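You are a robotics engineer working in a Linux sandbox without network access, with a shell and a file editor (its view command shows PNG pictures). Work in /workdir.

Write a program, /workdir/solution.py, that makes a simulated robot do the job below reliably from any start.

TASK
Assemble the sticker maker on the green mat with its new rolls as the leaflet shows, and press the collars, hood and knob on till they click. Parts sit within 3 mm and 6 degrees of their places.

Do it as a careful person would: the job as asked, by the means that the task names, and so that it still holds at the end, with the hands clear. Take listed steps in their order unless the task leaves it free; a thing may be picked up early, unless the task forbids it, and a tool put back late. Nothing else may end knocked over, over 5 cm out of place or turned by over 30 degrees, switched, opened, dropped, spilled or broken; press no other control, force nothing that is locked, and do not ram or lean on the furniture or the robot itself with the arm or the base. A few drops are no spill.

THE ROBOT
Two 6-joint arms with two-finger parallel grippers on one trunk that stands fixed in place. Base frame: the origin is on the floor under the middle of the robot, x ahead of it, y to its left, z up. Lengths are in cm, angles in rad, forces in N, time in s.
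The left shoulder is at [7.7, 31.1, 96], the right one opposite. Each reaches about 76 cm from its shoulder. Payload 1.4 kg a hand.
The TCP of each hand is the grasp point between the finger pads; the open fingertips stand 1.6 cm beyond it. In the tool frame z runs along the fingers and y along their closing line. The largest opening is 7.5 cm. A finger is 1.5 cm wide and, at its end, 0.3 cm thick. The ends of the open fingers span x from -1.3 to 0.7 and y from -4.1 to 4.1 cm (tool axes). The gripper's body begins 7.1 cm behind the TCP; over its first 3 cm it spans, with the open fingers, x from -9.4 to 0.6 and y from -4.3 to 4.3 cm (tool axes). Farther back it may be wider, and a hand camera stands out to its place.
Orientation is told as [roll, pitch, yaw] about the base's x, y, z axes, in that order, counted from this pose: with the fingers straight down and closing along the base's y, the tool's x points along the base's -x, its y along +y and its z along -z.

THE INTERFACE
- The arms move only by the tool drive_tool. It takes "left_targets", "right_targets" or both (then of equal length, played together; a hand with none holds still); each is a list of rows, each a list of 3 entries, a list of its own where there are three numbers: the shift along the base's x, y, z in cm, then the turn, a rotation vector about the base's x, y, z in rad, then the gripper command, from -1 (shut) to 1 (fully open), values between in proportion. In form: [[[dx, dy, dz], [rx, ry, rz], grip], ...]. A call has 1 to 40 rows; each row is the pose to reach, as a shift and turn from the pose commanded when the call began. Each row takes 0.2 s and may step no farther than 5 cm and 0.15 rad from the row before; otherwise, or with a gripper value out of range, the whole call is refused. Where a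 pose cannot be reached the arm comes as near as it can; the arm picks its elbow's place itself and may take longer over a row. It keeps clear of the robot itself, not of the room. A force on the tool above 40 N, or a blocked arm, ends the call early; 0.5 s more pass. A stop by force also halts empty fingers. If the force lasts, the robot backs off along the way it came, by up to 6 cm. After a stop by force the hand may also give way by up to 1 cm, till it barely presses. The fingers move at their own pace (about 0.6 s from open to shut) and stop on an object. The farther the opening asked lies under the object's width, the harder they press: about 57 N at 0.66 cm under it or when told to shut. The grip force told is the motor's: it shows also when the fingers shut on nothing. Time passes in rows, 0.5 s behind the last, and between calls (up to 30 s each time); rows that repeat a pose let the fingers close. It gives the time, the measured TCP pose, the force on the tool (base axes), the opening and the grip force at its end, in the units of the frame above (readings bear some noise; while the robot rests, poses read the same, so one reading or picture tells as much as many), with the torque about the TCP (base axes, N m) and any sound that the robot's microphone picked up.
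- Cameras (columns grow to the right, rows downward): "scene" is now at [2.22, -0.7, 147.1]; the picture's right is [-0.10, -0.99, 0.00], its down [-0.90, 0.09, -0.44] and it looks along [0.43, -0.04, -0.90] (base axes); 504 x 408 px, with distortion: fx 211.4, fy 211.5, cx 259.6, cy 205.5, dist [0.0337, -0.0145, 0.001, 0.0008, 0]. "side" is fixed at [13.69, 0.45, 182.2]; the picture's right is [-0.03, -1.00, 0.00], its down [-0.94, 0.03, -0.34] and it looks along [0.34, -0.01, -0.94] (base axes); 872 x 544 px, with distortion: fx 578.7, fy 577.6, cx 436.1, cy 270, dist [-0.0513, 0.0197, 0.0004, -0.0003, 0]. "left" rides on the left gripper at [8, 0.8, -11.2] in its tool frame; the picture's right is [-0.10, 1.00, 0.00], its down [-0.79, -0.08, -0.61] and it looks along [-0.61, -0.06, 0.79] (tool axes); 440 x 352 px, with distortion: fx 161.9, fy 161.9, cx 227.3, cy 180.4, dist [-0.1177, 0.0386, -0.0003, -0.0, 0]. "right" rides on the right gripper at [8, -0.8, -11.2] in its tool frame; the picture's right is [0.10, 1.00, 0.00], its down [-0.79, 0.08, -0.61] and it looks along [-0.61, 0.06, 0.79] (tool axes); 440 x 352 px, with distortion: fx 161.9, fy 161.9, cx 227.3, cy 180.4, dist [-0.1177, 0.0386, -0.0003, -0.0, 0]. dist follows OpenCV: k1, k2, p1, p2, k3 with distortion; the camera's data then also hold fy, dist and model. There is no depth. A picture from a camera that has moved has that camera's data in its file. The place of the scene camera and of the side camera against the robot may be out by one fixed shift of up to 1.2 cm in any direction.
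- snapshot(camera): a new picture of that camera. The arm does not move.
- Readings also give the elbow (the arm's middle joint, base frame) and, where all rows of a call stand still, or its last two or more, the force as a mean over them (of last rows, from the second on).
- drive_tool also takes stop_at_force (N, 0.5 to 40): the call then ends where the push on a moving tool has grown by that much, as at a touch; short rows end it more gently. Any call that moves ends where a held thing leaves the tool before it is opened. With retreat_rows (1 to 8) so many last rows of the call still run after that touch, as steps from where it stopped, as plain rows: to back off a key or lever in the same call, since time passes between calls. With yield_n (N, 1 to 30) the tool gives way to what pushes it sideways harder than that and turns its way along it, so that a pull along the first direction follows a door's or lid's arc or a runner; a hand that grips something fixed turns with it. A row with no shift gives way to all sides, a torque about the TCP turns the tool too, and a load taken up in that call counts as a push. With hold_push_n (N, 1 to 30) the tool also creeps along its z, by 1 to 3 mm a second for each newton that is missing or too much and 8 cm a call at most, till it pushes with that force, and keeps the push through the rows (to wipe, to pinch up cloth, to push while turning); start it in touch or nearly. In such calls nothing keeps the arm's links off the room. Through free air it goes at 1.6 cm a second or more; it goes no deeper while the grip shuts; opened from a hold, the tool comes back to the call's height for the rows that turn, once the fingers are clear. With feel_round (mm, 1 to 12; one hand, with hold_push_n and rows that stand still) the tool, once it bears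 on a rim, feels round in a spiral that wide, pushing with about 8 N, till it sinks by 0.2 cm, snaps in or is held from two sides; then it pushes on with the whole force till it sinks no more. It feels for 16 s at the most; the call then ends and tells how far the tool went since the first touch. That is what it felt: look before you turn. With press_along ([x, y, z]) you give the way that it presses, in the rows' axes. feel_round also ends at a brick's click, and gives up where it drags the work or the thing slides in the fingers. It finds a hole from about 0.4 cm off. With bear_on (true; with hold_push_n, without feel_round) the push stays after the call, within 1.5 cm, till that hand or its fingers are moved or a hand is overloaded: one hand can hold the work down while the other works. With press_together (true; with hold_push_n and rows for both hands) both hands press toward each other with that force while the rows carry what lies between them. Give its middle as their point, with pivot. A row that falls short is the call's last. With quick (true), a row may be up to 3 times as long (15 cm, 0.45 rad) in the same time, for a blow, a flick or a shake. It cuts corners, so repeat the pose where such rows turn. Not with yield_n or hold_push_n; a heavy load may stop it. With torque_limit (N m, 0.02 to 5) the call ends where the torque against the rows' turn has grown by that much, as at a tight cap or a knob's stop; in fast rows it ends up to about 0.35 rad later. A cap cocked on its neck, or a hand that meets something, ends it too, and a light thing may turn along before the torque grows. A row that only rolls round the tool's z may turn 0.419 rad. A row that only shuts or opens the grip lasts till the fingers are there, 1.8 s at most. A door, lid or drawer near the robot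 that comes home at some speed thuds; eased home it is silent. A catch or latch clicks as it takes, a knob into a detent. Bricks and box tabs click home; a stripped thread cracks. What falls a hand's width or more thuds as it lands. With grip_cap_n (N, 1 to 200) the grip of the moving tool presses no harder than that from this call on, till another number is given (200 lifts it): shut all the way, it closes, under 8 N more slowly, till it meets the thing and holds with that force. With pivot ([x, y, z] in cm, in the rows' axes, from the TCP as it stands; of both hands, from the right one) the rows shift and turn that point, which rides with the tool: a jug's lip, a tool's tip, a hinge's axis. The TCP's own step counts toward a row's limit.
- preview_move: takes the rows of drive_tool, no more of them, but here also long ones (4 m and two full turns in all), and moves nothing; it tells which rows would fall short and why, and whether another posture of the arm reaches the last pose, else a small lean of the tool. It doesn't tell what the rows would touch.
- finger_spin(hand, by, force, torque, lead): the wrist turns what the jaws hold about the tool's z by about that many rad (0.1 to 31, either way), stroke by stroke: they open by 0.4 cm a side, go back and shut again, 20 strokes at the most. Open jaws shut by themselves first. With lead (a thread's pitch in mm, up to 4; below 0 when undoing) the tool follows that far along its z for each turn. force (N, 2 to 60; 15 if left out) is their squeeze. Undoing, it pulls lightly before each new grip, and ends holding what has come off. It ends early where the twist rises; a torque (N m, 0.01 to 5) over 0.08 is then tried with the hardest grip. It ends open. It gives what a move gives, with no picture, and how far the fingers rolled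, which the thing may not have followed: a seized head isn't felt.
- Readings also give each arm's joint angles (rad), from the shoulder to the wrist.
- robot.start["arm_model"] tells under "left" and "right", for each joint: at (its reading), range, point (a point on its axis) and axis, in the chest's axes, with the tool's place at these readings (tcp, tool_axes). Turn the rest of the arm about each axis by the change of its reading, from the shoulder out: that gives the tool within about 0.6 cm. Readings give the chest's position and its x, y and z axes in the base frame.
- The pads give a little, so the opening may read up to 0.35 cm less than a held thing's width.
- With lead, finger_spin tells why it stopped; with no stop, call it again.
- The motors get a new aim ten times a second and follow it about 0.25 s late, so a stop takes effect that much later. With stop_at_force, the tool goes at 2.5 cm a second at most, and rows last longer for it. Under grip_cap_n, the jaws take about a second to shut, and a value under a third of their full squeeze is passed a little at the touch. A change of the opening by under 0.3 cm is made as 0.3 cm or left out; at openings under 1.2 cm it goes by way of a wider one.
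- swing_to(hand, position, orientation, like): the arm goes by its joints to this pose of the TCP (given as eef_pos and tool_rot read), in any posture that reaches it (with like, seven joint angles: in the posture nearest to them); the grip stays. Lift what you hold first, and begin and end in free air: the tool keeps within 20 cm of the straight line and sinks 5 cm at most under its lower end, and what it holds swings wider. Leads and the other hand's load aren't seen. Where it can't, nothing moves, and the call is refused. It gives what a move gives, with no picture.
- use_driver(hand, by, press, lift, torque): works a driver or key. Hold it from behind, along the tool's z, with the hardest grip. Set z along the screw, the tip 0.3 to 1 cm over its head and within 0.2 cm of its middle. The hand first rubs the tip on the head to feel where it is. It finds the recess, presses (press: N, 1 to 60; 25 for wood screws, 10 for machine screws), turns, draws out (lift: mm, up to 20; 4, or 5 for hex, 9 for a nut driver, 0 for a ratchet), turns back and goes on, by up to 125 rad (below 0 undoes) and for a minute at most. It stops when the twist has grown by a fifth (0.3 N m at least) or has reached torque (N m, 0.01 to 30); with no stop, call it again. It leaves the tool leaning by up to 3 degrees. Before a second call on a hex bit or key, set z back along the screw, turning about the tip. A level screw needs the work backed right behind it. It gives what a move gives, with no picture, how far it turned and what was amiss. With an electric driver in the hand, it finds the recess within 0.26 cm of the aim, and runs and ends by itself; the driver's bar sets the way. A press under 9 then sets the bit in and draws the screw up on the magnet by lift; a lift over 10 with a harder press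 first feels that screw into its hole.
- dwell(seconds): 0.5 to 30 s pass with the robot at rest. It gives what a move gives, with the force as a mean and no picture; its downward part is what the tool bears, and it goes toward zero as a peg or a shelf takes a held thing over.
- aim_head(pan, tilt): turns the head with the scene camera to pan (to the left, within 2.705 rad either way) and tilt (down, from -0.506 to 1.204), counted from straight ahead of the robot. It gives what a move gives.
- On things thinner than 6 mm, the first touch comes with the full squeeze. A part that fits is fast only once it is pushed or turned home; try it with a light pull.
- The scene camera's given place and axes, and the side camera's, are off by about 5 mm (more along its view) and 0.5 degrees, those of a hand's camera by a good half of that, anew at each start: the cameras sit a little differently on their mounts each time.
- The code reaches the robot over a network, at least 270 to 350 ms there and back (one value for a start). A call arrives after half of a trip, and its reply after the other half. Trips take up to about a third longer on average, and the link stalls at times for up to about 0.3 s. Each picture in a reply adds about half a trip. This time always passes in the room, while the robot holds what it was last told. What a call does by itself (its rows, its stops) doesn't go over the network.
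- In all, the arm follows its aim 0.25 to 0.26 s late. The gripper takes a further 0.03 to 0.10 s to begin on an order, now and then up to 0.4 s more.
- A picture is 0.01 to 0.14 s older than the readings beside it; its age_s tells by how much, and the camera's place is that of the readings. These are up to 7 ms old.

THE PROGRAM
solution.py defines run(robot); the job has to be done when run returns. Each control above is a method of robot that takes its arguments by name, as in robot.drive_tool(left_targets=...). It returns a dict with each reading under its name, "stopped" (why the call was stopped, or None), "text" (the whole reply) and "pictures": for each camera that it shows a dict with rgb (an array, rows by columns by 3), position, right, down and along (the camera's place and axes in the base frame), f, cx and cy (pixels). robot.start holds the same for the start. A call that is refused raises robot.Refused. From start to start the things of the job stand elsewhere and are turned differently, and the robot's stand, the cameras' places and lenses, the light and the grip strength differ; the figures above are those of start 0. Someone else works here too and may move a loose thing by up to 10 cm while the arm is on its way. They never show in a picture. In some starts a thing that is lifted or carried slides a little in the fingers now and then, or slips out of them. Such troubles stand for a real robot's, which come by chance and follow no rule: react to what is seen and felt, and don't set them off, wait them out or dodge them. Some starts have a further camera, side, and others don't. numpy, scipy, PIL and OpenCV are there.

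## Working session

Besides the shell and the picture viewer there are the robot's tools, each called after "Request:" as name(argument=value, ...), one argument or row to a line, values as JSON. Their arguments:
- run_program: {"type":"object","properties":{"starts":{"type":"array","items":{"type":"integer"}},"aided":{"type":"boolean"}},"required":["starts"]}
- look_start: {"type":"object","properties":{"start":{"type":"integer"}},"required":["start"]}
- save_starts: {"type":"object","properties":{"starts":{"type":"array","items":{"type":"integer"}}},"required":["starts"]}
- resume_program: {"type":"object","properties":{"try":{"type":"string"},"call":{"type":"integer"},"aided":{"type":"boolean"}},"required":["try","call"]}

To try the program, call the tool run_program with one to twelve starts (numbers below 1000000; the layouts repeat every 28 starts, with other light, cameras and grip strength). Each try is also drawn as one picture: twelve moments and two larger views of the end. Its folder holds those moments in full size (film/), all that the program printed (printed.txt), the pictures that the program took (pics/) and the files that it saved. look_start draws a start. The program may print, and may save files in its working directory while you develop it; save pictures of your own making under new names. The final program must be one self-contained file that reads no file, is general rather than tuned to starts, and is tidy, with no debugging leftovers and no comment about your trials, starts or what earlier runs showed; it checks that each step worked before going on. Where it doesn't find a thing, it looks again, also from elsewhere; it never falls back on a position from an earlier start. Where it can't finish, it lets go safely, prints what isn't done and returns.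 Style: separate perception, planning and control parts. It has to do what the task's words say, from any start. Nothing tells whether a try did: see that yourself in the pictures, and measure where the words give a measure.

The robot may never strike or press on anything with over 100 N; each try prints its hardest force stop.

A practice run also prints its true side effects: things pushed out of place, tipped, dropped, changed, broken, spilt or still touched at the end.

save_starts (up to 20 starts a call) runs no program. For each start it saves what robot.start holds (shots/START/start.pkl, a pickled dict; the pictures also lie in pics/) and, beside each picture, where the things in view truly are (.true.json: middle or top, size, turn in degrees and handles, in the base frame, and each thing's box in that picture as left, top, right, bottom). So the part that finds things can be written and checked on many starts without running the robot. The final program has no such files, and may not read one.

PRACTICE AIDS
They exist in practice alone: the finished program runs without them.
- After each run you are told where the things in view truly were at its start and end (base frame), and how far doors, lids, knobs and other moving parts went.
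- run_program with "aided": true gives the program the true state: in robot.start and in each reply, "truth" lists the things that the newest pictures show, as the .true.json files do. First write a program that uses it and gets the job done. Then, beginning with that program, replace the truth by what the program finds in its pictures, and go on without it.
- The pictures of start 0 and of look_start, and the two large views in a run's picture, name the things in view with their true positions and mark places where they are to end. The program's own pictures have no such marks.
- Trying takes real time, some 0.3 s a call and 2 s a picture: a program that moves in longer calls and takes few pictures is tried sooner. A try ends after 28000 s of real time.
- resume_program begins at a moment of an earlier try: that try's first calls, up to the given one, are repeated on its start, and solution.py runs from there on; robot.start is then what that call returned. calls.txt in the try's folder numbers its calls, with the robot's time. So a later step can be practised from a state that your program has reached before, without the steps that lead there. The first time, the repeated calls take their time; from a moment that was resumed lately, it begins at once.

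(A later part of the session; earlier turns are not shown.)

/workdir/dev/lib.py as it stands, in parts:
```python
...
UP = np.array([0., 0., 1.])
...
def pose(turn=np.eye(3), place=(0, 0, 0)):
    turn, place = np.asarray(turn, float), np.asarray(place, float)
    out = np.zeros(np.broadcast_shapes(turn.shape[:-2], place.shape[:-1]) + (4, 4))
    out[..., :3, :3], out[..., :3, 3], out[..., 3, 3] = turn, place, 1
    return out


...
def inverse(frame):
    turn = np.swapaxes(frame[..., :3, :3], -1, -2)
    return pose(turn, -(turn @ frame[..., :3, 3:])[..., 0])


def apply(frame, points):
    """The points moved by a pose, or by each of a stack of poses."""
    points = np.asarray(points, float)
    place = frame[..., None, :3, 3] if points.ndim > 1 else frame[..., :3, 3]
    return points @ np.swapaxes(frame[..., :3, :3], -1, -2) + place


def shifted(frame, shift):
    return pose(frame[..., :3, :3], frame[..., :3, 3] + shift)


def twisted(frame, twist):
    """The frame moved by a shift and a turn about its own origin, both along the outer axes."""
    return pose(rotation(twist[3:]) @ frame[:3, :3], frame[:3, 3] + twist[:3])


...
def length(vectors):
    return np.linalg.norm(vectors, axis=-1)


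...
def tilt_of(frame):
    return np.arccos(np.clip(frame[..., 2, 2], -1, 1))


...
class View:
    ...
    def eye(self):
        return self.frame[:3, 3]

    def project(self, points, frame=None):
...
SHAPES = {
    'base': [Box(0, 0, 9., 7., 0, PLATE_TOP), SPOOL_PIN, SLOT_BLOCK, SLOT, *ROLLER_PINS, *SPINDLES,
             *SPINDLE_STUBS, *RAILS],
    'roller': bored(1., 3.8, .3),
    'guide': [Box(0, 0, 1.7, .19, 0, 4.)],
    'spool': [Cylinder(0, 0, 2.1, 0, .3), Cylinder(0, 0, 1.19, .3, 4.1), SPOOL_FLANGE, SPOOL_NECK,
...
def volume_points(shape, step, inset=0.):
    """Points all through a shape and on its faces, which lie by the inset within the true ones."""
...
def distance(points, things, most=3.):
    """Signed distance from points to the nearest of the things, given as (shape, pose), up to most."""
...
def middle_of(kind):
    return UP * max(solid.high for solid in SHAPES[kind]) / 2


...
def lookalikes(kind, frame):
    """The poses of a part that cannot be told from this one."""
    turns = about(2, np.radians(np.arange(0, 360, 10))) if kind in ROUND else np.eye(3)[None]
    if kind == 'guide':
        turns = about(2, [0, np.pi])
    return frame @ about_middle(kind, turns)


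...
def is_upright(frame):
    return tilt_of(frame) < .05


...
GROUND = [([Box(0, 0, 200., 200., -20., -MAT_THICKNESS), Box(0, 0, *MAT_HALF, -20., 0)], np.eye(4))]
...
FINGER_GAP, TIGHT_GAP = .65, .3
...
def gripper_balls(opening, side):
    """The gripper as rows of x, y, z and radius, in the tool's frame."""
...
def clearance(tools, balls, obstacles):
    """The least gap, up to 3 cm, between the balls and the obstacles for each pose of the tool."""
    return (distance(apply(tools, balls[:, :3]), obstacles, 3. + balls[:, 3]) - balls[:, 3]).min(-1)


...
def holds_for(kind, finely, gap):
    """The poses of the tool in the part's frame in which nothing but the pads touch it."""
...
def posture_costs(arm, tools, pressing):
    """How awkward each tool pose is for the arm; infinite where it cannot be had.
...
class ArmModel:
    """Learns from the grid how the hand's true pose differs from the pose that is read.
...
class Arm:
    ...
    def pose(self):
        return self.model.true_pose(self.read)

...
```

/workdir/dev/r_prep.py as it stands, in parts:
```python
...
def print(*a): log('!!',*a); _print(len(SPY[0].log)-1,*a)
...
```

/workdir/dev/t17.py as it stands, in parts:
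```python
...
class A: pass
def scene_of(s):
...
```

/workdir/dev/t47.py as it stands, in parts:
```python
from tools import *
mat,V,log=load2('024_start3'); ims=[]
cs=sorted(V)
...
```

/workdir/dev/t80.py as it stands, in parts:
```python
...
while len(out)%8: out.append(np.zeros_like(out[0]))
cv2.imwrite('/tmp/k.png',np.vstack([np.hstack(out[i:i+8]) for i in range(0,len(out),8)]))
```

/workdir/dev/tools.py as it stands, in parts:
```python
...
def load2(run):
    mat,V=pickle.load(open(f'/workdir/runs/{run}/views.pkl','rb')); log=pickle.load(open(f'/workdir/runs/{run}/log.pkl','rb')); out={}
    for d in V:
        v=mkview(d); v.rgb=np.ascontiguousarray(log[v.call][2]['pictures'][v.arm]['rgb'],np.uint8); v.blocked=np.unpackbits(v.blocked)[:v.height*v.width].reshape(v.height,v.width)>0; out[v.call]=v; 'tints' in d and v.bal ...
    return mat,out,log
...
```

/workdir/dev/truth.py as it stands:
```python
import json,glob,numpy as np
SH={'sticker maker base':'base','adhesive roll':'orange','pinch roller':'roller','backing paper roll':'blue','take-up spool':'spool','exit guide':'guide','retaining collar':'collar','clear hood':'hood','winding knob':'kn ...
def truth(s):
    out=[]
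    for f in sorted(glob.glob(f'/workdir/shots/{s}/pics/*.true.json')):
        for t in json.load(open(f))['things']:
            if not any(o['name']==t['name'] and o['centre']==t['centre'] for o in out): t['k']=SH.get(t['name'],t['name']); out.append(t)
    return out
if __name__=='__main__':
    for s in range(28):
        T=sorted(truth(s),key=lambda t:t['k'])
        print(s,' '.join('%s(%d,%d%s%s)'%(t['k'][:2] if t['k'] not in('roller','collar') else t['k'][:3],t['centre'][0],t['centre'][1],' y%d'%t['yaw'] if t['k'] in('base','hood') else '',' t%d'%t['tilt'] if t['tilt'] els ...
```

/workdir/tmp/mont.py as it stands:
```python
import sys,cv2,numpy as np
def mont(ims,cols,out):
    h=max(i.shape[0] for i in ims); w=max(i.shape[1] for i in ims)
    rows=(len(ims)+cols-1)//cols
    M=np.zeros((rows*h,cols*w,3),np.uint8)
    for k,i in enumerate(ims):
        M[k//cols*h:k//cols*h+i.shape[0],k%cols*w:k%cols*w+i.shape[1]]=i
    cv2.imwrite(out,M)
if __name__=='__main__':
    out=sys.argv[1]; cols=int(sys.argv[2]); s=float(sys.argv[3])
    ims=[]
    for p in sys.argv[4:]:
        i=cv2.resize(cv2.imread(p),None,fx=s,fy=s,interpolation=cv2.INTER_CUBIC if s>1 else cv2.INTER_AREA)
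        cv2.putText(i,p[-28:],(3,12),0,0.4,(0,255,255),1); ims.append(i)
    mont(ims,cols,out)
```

```bash
cd /workdir/runs; sed -n 150,216p 024_start3/log.txt | grep -v "settle\|steer\|refit base" | cut -c1-120 | tail -32; cd ../dev; cat > t86.py <<'EOF'
from tools import *
mat,V,log=load2('024_start3'); ims=[]
for c in sorted(V):
    v=V[c]
    if not (c in range(233,243) or c in range(294,303) or c in range(399,410) or c in range(525,532)) or v.load: continue
    tool=(v.frame@inverse(v.mount))[:3,3]
    fs=[f for k,f in v.things if k=='collar' and f is not None]
    f=min(fs,key=lambda f:length(f[:3,3]-tool)); uv=v.project(apply(f,middle_of('collar')))
    im=cv2.resize(cv2.getRectSubPix(np.ascontiguousarray(v.rgb[...,::-1]),(40,40),tuple(map(float,uv))),None,fx=5,fy=5,interpolation=cv2.INTER_CUBIC); cv2.putText(im,str(c),(2,14),0,.5,(0,255,255),1); ims.append(im)
while len(ims)%6: ims.append(np.zeros_like(ims[0]))
cv2.imwrite('/tmp/k.png',np.vstack([np.hstack(ims[i:i+6]) for i in range(0,len(ims),6)]))
EOF
python t86.py; cat > t87.py <<'EOF'
from t17 import *
import lib
A.mount=pose(np.eye(3),[8,0,-11.2])
def one(seed):
    s=9; rng=np.random.default_rng(seed); sc,arms,mat=scene_of(s); out='%d\n'%seed
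    m=shifted(mat,rng.normal(0,.35,3))
    for arm in arms: arm.model=ArmModel(arm.side,shifted(m,rng.normal(0,.15,3)))
    sc.furniture[0]=(sc.furniture[0][0],shifted(sc.furniture[0][1],[rng.normal(0,.5),0,0]))
    for p in sc.parts:
        if not is_upright(p.frame): p.frame=twisted(p.frame,np.r_[rng.normal(0,[.1,.1,.06]),rng.normal(0,.025,3)])
    knob=[p for p in sc.parts if p.kind=='knob'][0]; fr=lookalikes('knob',knob.frame); out+='knob %s tilt %.0f low %.2f\n'%(knob.frame[:3,3],np.degrees(tilt_of(knob.frame)),distance(apply(knob.frame,volume_points(SHAPES['knob'],.2)),GROUND).min())
    for h in holds_for('knob',True,FINGER_GAP):
        for arm in arms[:2]:
            tools=fr@h.frame; c=posture_costs(arm,tools,False)
            for k in np.flatnonzero(np.isfinite(c)):
                t=tools[k]; w=gripper_balls(h.opening,arm.side); sh=gripper_balls(h.width,arm.side)
                g=[min(clearance(t,w,[o]),clearance(t,sh,[o])) for o in (GROUND[0],sc.furniture[0])]
                lifts=shifted(t,np.outer([0,.8,2,3.5,5],UP)); own=clearance(inverse(fr[k])@lifts,w,[(SHAPES['knob'],np.eye(4))]).min()
                if g[0]>-.15: out+='  %s y%.0f lean %.0f pitch %.0f z%.2f c%.1f ground %.2f leaflet %.2f own %.2f\n'%(arm.name,np.degrees(np.arctan2(t[1,2],t[0,2])),np.degrees(np.arccos(-t[2,2])),np.degrees(np.arccos(-h.frame[2,2])),apply(h.frame,UP)[2],c[k],*g,own)
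    return '\n'.join(out.split('\n')[:16])
if __name__=='__main__':
    from multiprocessing import Pool
    for o in Pool(2).imap(one,[3,13]): print(o,flush=True)
EOF
python t87.py
```

```text
 360    hover [0.9 -1.1 16.2 | -0.3 -0.5 -0.2]
 361    touch [0.9 -0.4 7.8 | -0.4 -0.3 0.1]
 362    press 1 [-0.7, 0.2, 5.0]
 363    pushed [1.1 0.4 6.3 | -0.4 -0.5 0.0]
 367    hover [1.3 -1.3 15.4 | -0.4 -0.4 -0.1]
 368    touch [1.9 -0.9 5.9 | 0.1 -0.6 0.1]
 369    lowered [1.9 0.7 1.5 | 0.1 -0.5 0.2]
 370    press 1 [-0.3, 1.0, 8.8]
 371    press 1 [-0.7, 1.3, 14.1]
 372    press 1 [-2.8, 2.1, 20.9]
 373    press 1 [-1.1, 1.7, 25.8]
 374    pressed [3.3 3.0 -2.0 | 0.5 -0.8 1.1]
 375    inhand  w2.24 T(-3.3 -1.5 1.5 t179/1) 
 376    lowered [2.2 1.1 -1.9 | 0.1 -0.5 0.6]
 377    press 1 [-0.5, 0.1, 10.3]
 378    press 1 [-0.5, 0.6, 15.4]
 379    press 1 [-1.1, 0.1, 21.7]
 380    press 1 [-1.1, 1.0, 27.8]
 381    pressed [3.9 2.5 -1.9 | 0.5 -0.6 0.4]
 382    inhand  w2.24 T(-3.8 -1.3 1.6 t179/1) 
 383    lowered [3.1 1.3 -1.9 | 0.3 -0.4 0.3]
 384    press 1 [-1.5, 1.1, 8.7]
 385    press 1 [-0.1, 0.5, 15.1]
 386    press 1 [-1.5, 1.1, 21.9]
 387    press 1 [-3.7, 0.6, 26.8]
 388    pressed [3.9 2.4 -1.9 | 0.5 -0.4 0.3]
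 389    inhand  w2.24 T(-4.0 -1.3 1.7 t179/1) 
 389 !! Note: the collar does not go home.
 392    inhand  w2.24 T(-3.8 0.4 1.1 t179/0) 
 394    inhand  w2.24 T(-4.3 0.5 1.9 t180/0) 
 399    refit collar [-3.6 -0.0 0.0 | -0.0 0.0 0.0] 0.86 n55 T(-0.1 0.2 0.2 t180/0) 
 399 LEG collar left c5.0 w2.4 take y-0 p20 [ 9.51 20.08] t0 put y-24 p20 [9.66 8.  ] t0 
3
knob [16.67 -2.14 -0.25] tilt 21 low -0.01

13
knob [16.69 -2.14 -0.25] tilt 23 low 0.00
```

View /tmp/k.png

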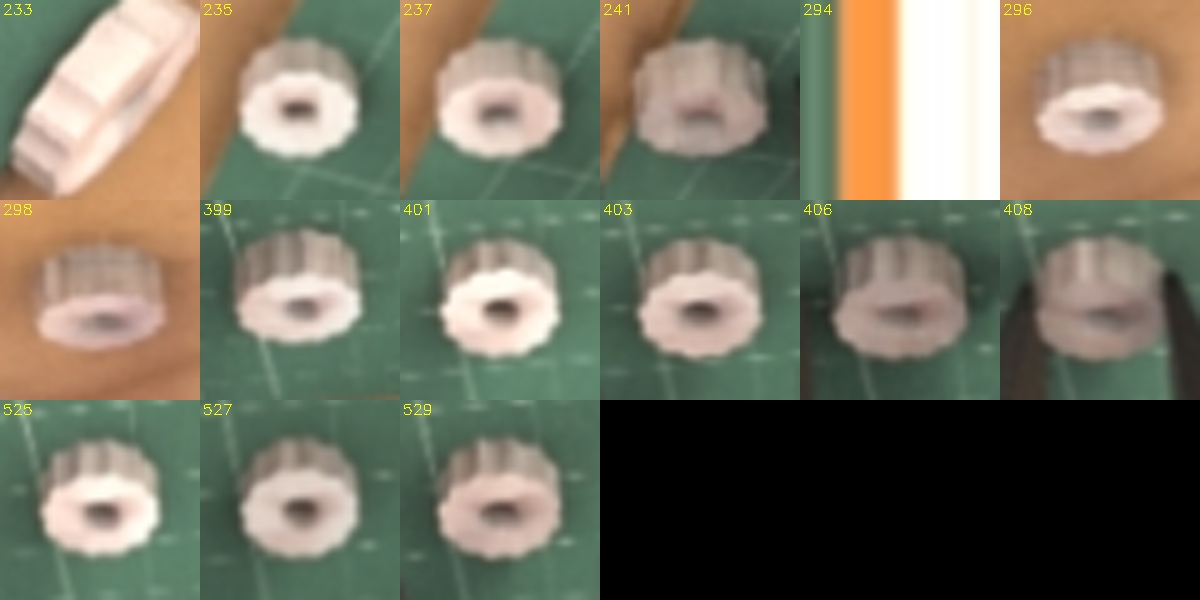

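```bash
cd /workdir/src; wc -l *.py; cat 50_planning.py
```

```text
    15 00_head.py
   168 10_geometry.py
   321 20_camera.py
   203 30_shapes.py
   480 40_finding.py
   425 50_planning.py
   271 60_arm.py
   635 70_skills.py
  2518 total


# =============================================================================================
# Planning: how to hold a part, and by which stations it gets to its seat
# =============================================================================================

# The seat is in the base's frame. At entry above it the part meets its pin, and above clear it
# is free of its neighbours too.
Step = namedtuple('Step', 'kind seat entry clear clicks')
STEPS = ([Step('roller', flat_pose(p.x, p.y, PLATE_TOP), 3.35, 3.8, False) for p in ROLLER_PINS]
         + [Step('guide', flat_pose(SLOT.x, SLOT.y, PLATE_TOP), 1.08, 1.08, False),
            Step('spool', flat_pose(SPOOL_PIN.x, SPOOL_PIN.y, PLATE_TOP), 2.55, 2.65, False)]
         + [Step(kind, flat_pose(s.x, s.y, PLATE_TOP), 3.85, 3.85, False)
            for kind, s in zip(('adhesive roll', 'backing roll'), SPINDLES)]
         + [Step('collar', flat_pose(s.x, s.y, s.high), .85, .85, True) for s in SPINDLES]
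         + [Step('hood', flat_pose(0, 0, PLATE_TOP), .7, 1.3, True),
            Step('knob', flat_pose(SPOOL_PIN.x, SPOOL_PIN.y, PLATE_TOP + SPOOL_STUB.low), 1., 1., True)])

CLICKING = {step.kind for step in STEPS if step.clicks}

# A place to grip. The point lies by depth beyond the TCP, the fingertips stay above the floor,
# and the yaws (degrees) turn the closing line away from the part's y axis.
Handle = namedtuple('Handle', 'point yaws width depth floor cost')
ROLL_HANDLES = [Handle((0, 0, 2.6), [0], 5., .5, .3, 0)]
HANDLES = {
    'roller': [Handle((0, 0, 2.7), [0], 2., .6, .3, 0), Handle((0, 0, 3.1), [0], 2., 1.1, .3, .4),
               Handle((0, 0, 2.3), [0], 2., 1.1, .3, .6), Handle((0, 0, 1.1), [0], 2., 1.1, .3, 1.)],
    'guide': [Handle((0, 0, 2.9), [90, 270], 3.4, .6, .3, 0), Handle((0, 0, 3.1), [0, 180], .38, .9, .3, 1.5)],
    'spool': [Handle((0, 0, 4.55), [0], 4.2, .6, .3, 0), Handle((0, 0, 2.6), [0], 2.38, .9, .6, 1.),
              Handle((0, 0, .15), [0], 4.2, 1., -1., 3.)],
    'adhesive roll': ROLL_HANDLES,
    'backing roll': ROLL_HANDLES,
    'collar': [Handle((0, 0, .7), [0], 2.36, 1.15, .27, 0)],
    'hood': [Handle((0, 0, 6.3), [90, 270], 3.86, .9, 5.6, 0), Handle((0, 0, 6.3), [0, 180], 1.26, .9, 5.6, .3)],
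    'knob': [Handle((0, 0, 1.1), [0], 3.32, .9, .35, 0), Handle((0, 0, 1.4), [0], 3.32, 1.15, .35, .6),
             Handle((0, 0, 1.45), [0], 3.32, 1.35, .35, 2.), Handle((0, 0, .65), [0], 3.32, 1.05, .35, 2.5)],
    'base': [Handle((1.2, 0, 2.3), [0, 180], 2.68, 1., 1.4, 0),
             *[Handle((p.x, p.y, 2.6), range(0, 360, 30), .58, .9, 1.4, 1.) for p in ROLLER_PINS],
             *[Handle((s.x, s.y, 3.2), range(0, 360, 30), 1.2, .5, 1.4, 2.5) for s in SPINDLES]],
}
CAMERA_CORNERS = ((7.65, -12.05), (8.9, -11.05), (8.7, -13.45), (10., -12.45))
FINGER_GAP, TIGHT_GAP = .65, .3
LEG_COST, MOST_LEGS = 4., 5
MOST_LEAN = np.radians(64)
FAR = 60.  # from a shoulder; beyond it the hand comes in low

Hold = namedtuple('Hold', 'frame width opening cost')
Leg = namedtuple('Leg', 'arm hold take put last cost')


@lru_cache(None)
def gripper_balls(opening, side):
    """The gripper as rows of x, y, z and radius, in the tool's frame."""
    balls = []
    for z in (1.5, 1.1, .7, .3, -.2, -.8, -1.4, -2.2, -3.1, -4., -4.9, -6.3):
        low, high, thick = (np.interp(-z, -FINGER_SECTIONS[:, 0], column) for column in FINGER_SECTIONS[:, 1:].T)
        radius = min(thick / 2, .45)
        layers = np.linspace(radius, thick - radius, int(np.ceil(thick / .9)))
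        xs = np.linspace(low + radius, high - radius, int((high - low) / max(.35, 2.2 * radius)) + 2)
        balls += [(x, sign * (opening / 2 + y), z, radius) for x in xs for y in layers for sign in (-1, 1)]
    balls += [(x, y, -7.6, 1.3) for x in np.linspace(-8.5, 0, 5) for y in np.linspace(-3.4, 3.4, 4)]
    balls += [(-4.4, 0, z, 3.5) for z in (-11, -14, -17)]
    balls += [(x, .1 * x * side, -11.6, 1.2) for x in (1, 3, 5, 7)] + [(8.8, .8 * side, -12.2, 1.4)]
    balls += [(x, .8 * side + y, z, .65) for x, z in CAMERA_CORNERS for y in (-1.1, 1.1)]
    return np.array(balls)


def part_balls(kind, frame):
    """A part as balls, in the frame that its pose is given in."""
    step = 1.5 if kind in LARGE else 1.
    points = apply(frame, volume_points(SHAPES[kind], step))
    return np.c_[points, np.zeros(len(points))]


def clearance(tools, balls, obstacles):
    """The least gap, up to 3 cm, between the balls and the obstacles for each pose of the tool."""
    return (distance(apply(tools, balls[:, :3]), obstacles, 3. + balls[:, 3]) - balls[:, 3]).min(-1)


def flat_holds(gap):
    """Holds for the guide as it lies flat: a corner of each fingertip takes an edge, just above the ground."""
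    plate, holds = SHAPES['guide'][0], []
    lying = pose(about(0, np.pi / 2), plate.half_y * UP)
    reach, low, high, _ = FINGER_SECTIONS[0]
    across, lengthwise = ((-90, 90), 2 * plate.half_x), ((0, 180), plate.high)
    places = [((0, -2.4, .13), across, 2.), ((0, -2., .13), lengthwise, 5.)]
    if gap < FINGER_GAP:
        places += [((0, -up, .13), across, 4.) for up in (.7, 1.5, 3.3)]
        places += [((x, -2., z), lengthwise, 5 + 10 * z) for x, z in ((-1, .13), (1, .13), (-.7, .25), (.7, .25))]
    for (place, (yaws, width), cost), pitch in product(places, np.radians(np.arange(-30, 53, 4))):
        for turn in tool_turn(np.radians(yaws), pitch):
            corner = turn @ [np.interp(pitch, (-.1, .1), (low, high)), 0, reach]
            holds.append(Hold(inverse(lying) @ pose(turn, place - corner), width, width + 2 * gap, cost))
    return holds


def end_holds(kind, gap):
    """The hold by its two ends for a roller or a roll that lies crosswise."""
    body, turn = SHAPES[kind][0], about(0, np.pi / 2)
    frame = pose(turn, middle_of(kind) - max(2.2 - body.radius, .5) * turn[:, 2])
    return [Hold(frame, body.high, body.high + 2 * gap, 4.)]


@lru_cache(None)
def holds_for(kind, finely, gap):
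    """The poses of the tool in the part's frame in which nothing but the pads touch it."""
    pitches = np.r_[-135:160:2] if finely else np.r_[-35:66:5, -135:-40:10, 75:160:10]
    if kind in LARGE:
        pitches = np.r_[-10:56:8]
    holds = []
    for handle, pitch in product(HANDLES[kind], np.radians(pitches)):
        tips = handle.floor + (1.6 - handle.depth) * np.cos(pitch) + .6 * abs(np.sin(pitch))
        point = np.r_[handle.point[:2], max(handle.point[2], tips)]
        cost = handle.cost + 12 * max(pitch - .67, 0) * (kind in LARGE)
        for turn in tool_turn(np.radians(handle.yaws), pitch):
            frame = pose(turn, point - handle.depth * turn[:, 2])
            openings = handle.width + np.array([.4, .9, 2 * gap])
            if all(clearance(frame, gripper_balls(o, 0), [(SHAPES[kind], np.eye(4))]) > .12 for o in openings):
                holds.append(Hold(frame, handle.width, openings[-1], cost))
    return holds + (flat_holds(gap) if kind == 'guide' else end_holds(kind, gap) if 'roll' in kind else [])


def posture_costs(arm, tools, pressing):
    """How awkward each tool pose is for the arm; infinite where it cannot be had.

    A stretched arm is unsteady, and a wrist that stands far beside the fingers cannot press hard.
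    """
    lean, slant = np.arccos(np.clip(-tools[..., 2, 2], -1, 1)), abs(tools[..., 2, 1])
    costs = np.full(lean.shape, np.inf)
    sane = (lean < MOST_LEAN) & (slant < .37)
    q = arm.model.joints(tools[sane])
    margin = np.minimum(arm.model.margin(tools[sane]), arm.model.margin(shifted(tools[sane], 5 * UP)) + .03)
    strain = 2.5 * np.exp(-np.maximum(margin, 0) / .07) + 20 * np.maximum(.8 - q[:, 2], 0) ** 2
    if pressing:
        strain += .8 * np.maximum(wrist_lever(q, arm.side) - 6, 0)
    strain += 1.5 * lean[sane] ** 2 + 12 * slant[sane] ** 2 + .1 * q[:, 5] ** 2
    costs[sane] = np.where(margin > .025, strain, np.inf)
    for tool in arm.shunned:
        unlike = 3 - (tools[..., :3, :3] * tool[:3, :3]).sum((-1, -2))
        costs += 2 * np.exp(-unlike / .15) * (length(tools[..., :2, 3] - tool[:2, 3]) < 4)
    return costs


def crowding_costs(tools, frames, kind, hold, side, obstacles):
    """How near the hand comes to things as it goes straight down to a part at frames and shuts."""
    lifts = shifted(tools[:, None], np.outer([0, .8, 2., 3.5, 5.], UP))
    wide, shut = gripper_balls(hold.opening, side), gripper_balls(hold.width, side)
    gaps = np.minimum(clearance(lifts, wide, obstacles), clearance(lifts, shut, obstacles))
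    own = clearance(inverse(frames)[:, None] @ lifts, wide, [(SHAPES[kind], np.eye(4))]).min(1)
    costs = 4 * np.exp(-np.maximum(gaps[:, 1:].min(1), 0) / .3)
    return np.where((gaps.min(1) > .08) & (own > .15), costs, np.inf)


def blind_costs(arm, tools):
    """The trunk's plate may come between the hand's camera and the fingertips."""
    sight = apply(tools, np.outer([1, .85, .7, .55], arm.mount[:3, 3]))
    return 4. * (distance(sight, [([TRUNK], arm.model.from_base)]).min(-1) < 1.7)


class Station:
    """A place where a part is taken or put, in any of several poses, and what each hold costs there.

    The costs leave out crowding until they are checked.
    """

    def __init__(self, kind, frames, arms, holds, obstacles, extra=0., weight=1., pressing=False):
        self.kind, self.frames, self.arms, self.holds, self.obstacles = kind, frames, arms, holds, obstacles
        tools = frames @ np.array([hold.frame for hold in holds])[:, None]
        self.each = np.array([weight * posture_costs(arm, tools, pressing) + extra for arm in arms])
        self.costs = self.each.min(-1)
        self.checked = np.zeros(self.costs.shape, bool)

    def check(self, choice):
        """Makes the cost of one arm and hold exact; tells whether it already was."""
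        if self.checked[choice]:
            return True
        costs, arm, hold = self.each[choice], self.arms[choice[0]], self.holds[choice[1]]
        tried = np.flatnonzero(np.isfinite(costs))
        tools = self.frames[tried] @ hold.frame
        costs[tried] += crowding_costs(tools, self.frames[tried], self.kind, hold, arm.side, self.obstacles)
        costs[tried] += blind_costs(arm, tools)
        self.costs[choice], self.checked[choice] = costs.min(), True
        return False

    def best_frame(self, choice):
        return self.frames[np.argmin(self.each[choice])]


def cheapest_route(takes, puts, allowed):
    """The first leg of the cheapest way from takes[0] to puts[0]; the other stations are relays."""
    arms, holds = takes[0].arms, takes[0].holds
    hold_costs = np.array([hold.cost for hold in holds]) + LEG_COST
    take, put = (np.array([station.costs for station in stations]) for stations in (takes, puts))
    legs = (take[:, None] + put + hold_costs).min((2, 3)) + np.where(allowed, 0, np.inf)
    while True:
        to_go, route = [legs[:, 0]], [0]
        for _ in range(MOST_LEGS - 1):
            to_go.append((legs + np.r_[0, to_go[-1][1:]]).min(1))
        if not np.isfinite(to_go[-1][0]):
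            return None
        for rest in to_go[-2::-1] + [np.full(len(puts), np.inf)]:
            route.append(int(np.argmin(legs[route[-1]] + np.r_[0, rest[1:]])))
            if route[-1] == 0:
                break
        choices = [np.unravel_index(np.argmin(take[i] + put[j] + hold_costs), take.shape[1:])
                   for i, j in zip(route[:-1], route[1:])]
        exact = True
        for i, j, choice in zip(route[:-1], route[1:], choices):
            if not (takes[i].check(choice) and puts[j].check(choice)):
                exact, take[i], put[j] = False, takes[i].costs, puts[j].costs
                legs[i] = (take[i] + put + hold_costs).min((1, 2)) + np.where(allowed[i], 0, np.inf)
                legs[:, j] = (take + put[j] + hold_costs).min((1, 2)) + np.where(allowed[:, j], 0, np.inf)
                break
        if exact:
            first = choices[0]
            return Leg(arms[first[0]], holds[first[1]], takes[0].best_frame(first),
                       puts[route[1]].best_frame(first), route[1] == 0, to_go[-1][0])


def free_poses(kind, turns, things, count, apart, near):
    """Roomy poses on the mat for a part, some way apart, with what each costs."""
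    spots = np.mgrid[-12:13:2, -28:29:2].reshape(2, -1).T.astype(float)
    frames = rested(kind, np.repeat(turns, len(spots), 0), np.tile(spots, (len(turns), 1)), [])
    points = apply(frames, volume_points(SHAPES[kind][:1 if kind in LARGE else 3], 2.5))
    room = distance(points, things, 6.).min(1)
    rim = (MAT_HALF - abs(points[..., :2])).min((1, 2))
    middles = apply(frames, middle_of(kind))[:, :2]
    costs = np.where((room > 1.2) & (rim > (0 if kind in LARGE else 2)),
                     1.5 * np.exp(-room / 2) + .015 * length(middles - near[:2]), np.inf)
    chosen = []
    for k in np.argsort(costs)[:np.isfinite(costs).sum()]:
        rivals = [j for j in chosen if j // len(spots) == k // len(spots)]
        if len(rivals) < count and all(length(middles[k] - middles[j]) >= apart for j in rivals):
            chosen.append(k)
    return frames[chosen], costs[chosen]


def leaning_poses(kind, frames):
    """An upright round part may be let go leaning, by up to half of what would topple it."""
    if kind not in ROUND or not is_upright(frames[0]):
        return frames, np.zeros(len(frames))
    rim = np.array([SHAPES[kind][0].radius, 0, 0])
    angles = np.array([0, .1, .2, .35, .5, .6])
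    angles = angles[angles < .52 * np.arctan2(rim[0], middle_of(kind)[2])]
    leans = pose(about(1, angles), rim - about(1, angles) @ rim)
    return (frames @ leans[:, None]).reshape(-1, 4, 4), np.repeat(1.5 * np.arange(len(angles)), len(frames))


def relay_poses(scene, part, near, standing):
    """Where a part may be set down on the way, with costs: upright, and also lying if it does not stand yet.

    The thin guide falls over easily, so it is rather laid flat.
    """
    things, turns = scene.things(part) + scene.furniture, about(2, np.radians(np.arange(0, 360, 30)))
    if part.kind in LARGE:
        return free_poses(part.kind, turns, things, 3, 8., near)
    if part.kind == 'guide':
        frames, costs = free_poses(part.kind, np.r_[turns[:6], turns @ about(0, np.pi / 2)], things, 6, 10., near)
        return frames, costs + 12 * frames[:, 2, 2]
    frames, costs = free_poses(part.kind, np.eye(3)[None], things, 24, 5.5, near)
    if not standing:
        turns = about(2, np.radians(np.arange(0, 360, 45))) @ about(0, np.pi / 2)
        lying, lying_costs = free_poses(part.kind, turns, things, 5, 9., near)
        frames, costs = np.r_[frames, lying], np.r_[costs, lying_costs]
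    return frames, costs


def plan_leg(scene, part, goals, arms, goal_costs=0.):
    """The next carry that brings a part toward one of the goal poses, or None."""
    legs = (plan_with(holds_for(part.kind, finely, gap), scene, part, goals, arms, goal_costs)
            for finely, gap in ((False, FINGER_GAP), (True, FINGER_GAP), (True, TIGHT_GAP)))
    return next(filter(None, legs), None)


def plan_with(holds, scene, part, goals, arms, goal_costs):
    kind, obstacles = part.kind, scene.obstacles(part)
    takes = [Station(kind, lookalikes(kind, part.frame), arms, holds, obstacles)]
    puts = [Station(kind, goals, arms, holds, obstacles, goal_costs, 1.3, kind in CLICKING)]
    ready = [is_upright(part.frame) or kind not in ROUND]
    direct = cheapest_route(takes, puts, np.array([ready]))
    if direct and direct.cost < 2 * LEG_COST + 1 or kind == 'base':
        return direct
    near = (part.frame[:3, 3] + goals[0, :3, 3]) / 2
    for frame, cost in zip(*relay_poses(scene, part, near, tilt_of(part.frame) < 1)):
        frames = lookalikes(kind, frame)
        takes.append(Station(kind, frames, arms, holds, obstacles))
        frames, extra = leaning_poses(kind, frames)
        puts.append(Station(kind, frames, arms, holds, obstacles, extra + cost))
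        ready.append(is_upright(frame) or kind not in ROUND)
    allowed = np.ones((len(takes), len(puts)), bool)
    allowed[:, 0] = ready
    return cheapest_route(takes, puts, allowed)


def plan_held(scene, part, goals, arm, hold, goal_costs=0.):
    """The best of the goal poses for a part that is already in the hand, or None."""
    station = Station(part.kind, goals, [arm], [hold], scene.obstacles(part), goal_costs)
    station.check((0, 0))
    return station.best_frame((0, 0)) if np.isfinite(station.costs[0, 0]) else None


def neighbours(scene, part):
    """The parts near one that can be carried off, the nearest first. The base can only while it is bare."""
    bare = all(other.seat is None for other in scene.parts)
    points = apply(part.frame, volume_points(part.shape, 1.))
    gaps = {other: distance(points, [(other.shape, other.frame)], 9.).min() for other in scene.parts
            if other is not part and other.frame is not None and (bare or other is not scene.base)}
    return [other for other in sorted(gaps, key=gaps.get) if gaps[other] < 6]


def plan_aside(scene, part, arms, suits):
    """The next carry that brings a part to one of the free spots that suit, or None."""
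    frames, costs = relay_poses(scene, part, part.frame[:3, 3], True)
    chosen = np.flatnonzero(suits(frames[:, :3, 3]))[:6]
    if not len(chosen):
        return None
    goals = np.array([lookalikes(part.kind, frame) for frame in frames[chosen]])
    return plan_leg(scene, part, np.concatenate(goals), arms, np.repeat(costs[chosen], goals.shape[1]))


def plan_away(scene, part, other, arms):
    """The next carry that gets a part out of the way of another one, or None."""
    enough = 21 if part.kind in LARGE else 13
    return plan_aside(scene, part, arms, lambda spots: length((spots - other.frame[:3, 3])[:, :2]) > enough)


def plan_nearer(scene, part, arms):
    """The next carry that fetches a far part, if what is fitted before it may bar the way to it, or None."""
    if reach_to(part.frame[:3, 3], arms) < FAR:
        return None
    earlier = STEPS[:[step.kind for step in STEPS].index(part.kind)]
    built = [(SHAPES[step.kind], scene.base.frame @ step.seat) for step in earlier]
    gaps = [clearance(tool, balls, built) for tool, balls in ways_to_take(scene, part, arms) if built]
    if not gaps or max(gaps) > 1.5:
        return None
    return plan_aside(scene, part, arms, lambda spots: reach_to(spots, arms) < FAR - 3)


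def reach_to(points, arms):
    """How far the points lie out from the nearer shoulder."""
    return np.min([length(points[..., :2] - arm.shoulder[:2]) for arm in arms], 0)


def ways_to_take(scene, part, arms):
    """The easiest poses of the tool, each with its balls, in which a part could be taken but for the base."""
    holds, ways = holds_for(part.kind, True, FINGER_GAP), []
    station = Station(part.kind, lookalikes(part.kind, part.frame), arms, holds, scene.obstacles(part, scene.base))
    for choice in sorted(np.ndindex(station.costs.shape), key=station.costs.__getitem__):
        if len(ways) < 30 and np.isfinite(station.costs[choice]):
            station.check(choice)
            arm, hold = arms[choice[0]], holds[choice[1]]
            if np.isfinite(station.costs[choice]):
                ways.append((station.best_frame(choice) @ hold.frame, gripper_balls(hold.opening, arm.side)))
    return ways


def base_goals(scene, arms):
    """Poses, with costs, to which the base is worth moving.

    It is, if it overhangs the mat, lies far off, or bars the low way to a part beyond it.
    """
    pins = np.array([step.seat[:3, 3] for step in STEPS])
    far_parts = [part for part in scene.parts[1:] if part.frame is not None and reach_to(part.frame[:3, 3], arms) > FAR]
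    approaches = [ways_to_take(scene, part, arms) for part in far_parts]

    def strain(frames):
        points = apply(frames, pins)[..., :2]
        overhang = (abs(points) - MAT_HALF + 1.5).max((-1, -2))
        barred = sum(np.max([clearance(inverse(frames) @ tool, balls, [(SHAPES['base'], np.eye(4))])
                             for tool, balls in ways], 0) < .6 for ways in approaches if ways)
        return .4 * np.maximum(reach_to(points, arms).max(-1) - 57, 0) + 8 * (overhang > 0) + 8 * barred

    here = scene.base.frame
    turns = about(2, yaw_of(here) + np.radians([0, -15, 15]))
    frames, costs = free_poses('base', turns, scene.things(scene.base) + scene.furniture, 99, 0., here[:3, 3])
    costs = strain(frames) + costs + .05 * length(frames[:, :2, 3] - here[:2, 3])
    costs += abs(wrapped(yaw_of(frames) - yaw_of(here)))
    worthwhile = [k for k in np.argsort(costs)[:20] if costs[k] < strain(here) - .5]
    return frames[worthwhile], costs[worthwhile]


# ---- Free moves and viewpoints ----

def raised(tool, balls, obstacles, least):
    """The pose straight above, by least or more, at which the hand is well clear of everything."""
    tools = shifted(tool, np.outer(least + np.arange(0, 12, .5), UP))
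    return tools[np.argmax(np.r_[clearance(tools[:-1], balls, obstacles) > 1.3, True])]


def lifted(arm, tool, level):
    """The pose raised to a level, and moved along the arm's reach as far as its joints need."""
    inward = unit((arm.shoulder - tool[:3, 3]) * [1, 1, 0])
    rise = max(level - tool[2, 3], 0)
    ways = np.array(sorted(range(-6, 16), key=abs)) * min(rise / 6, 1)
    tools = shifted(tool, rise * UP + np.outer(ways, inward))
    return tools[np.argmax(np.minimum(arm.model.margin(tools), .12))]


def safe_route(arm, goal, balls, obstacles, lowest):
    """Poses by which the hand goes up, over everything at the least height that will do, and down."""
    best, start = None, arm.pose
    spare = np.maximum(1.8 - clearance(np.array([start, goal]), balls, obstacles), 0)
    for level in lowest + np.arange(0, 20, 1.5):
        route = np.array([start, lifted(arm, start, level), lifted(arm, goal, level), goal])
        q = within_limits(arm.model.joints(route))
        room = min(clearance(arm.model.rough_pose(np.linspace(*q[k:k + 2], count)), balls, obstacles).min() + more
                   for k, count, more in ((0, 5, spare[0] + .2), (1, 30, 0), (2, 5, spare[1] + .2)))
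        if best is None or room > best[0]:
            best = room, route[1:]
        if room > 1.8:
            break
    return best[1]


def viewpoint(arm, target, yaw, far, balls, obstacles):
    """A pose from which the hand's camera sees the target past the fingertips and the trunk, or None."""
    sight = unit(np.array([-.3, 0, 1.]))
    for pitch in np.radians(sorted(range(-24, 50, 4), key=abs)):
        turn = tool_turn(yaw, pitch)
        tools = pose(turn, target - (arm.mount[:3, 3] + np.outer(far + np.arange(20), sight)) @ turn.T)
        tools = tools[(tools[:, 2, 3] > (13 if far > 20 else 9)) & (clearance(tools, balls, obstacles) > 2.5)]
        if len(tools) and arm.model.margin(tools[0]) > .1 and not covered(
                target[None], apply(tools[0], arm.mount[:3, 3]), [([TRUNK], arm.model.from_base)], -2.5)[0]:
            return tools[0]
    return None
```

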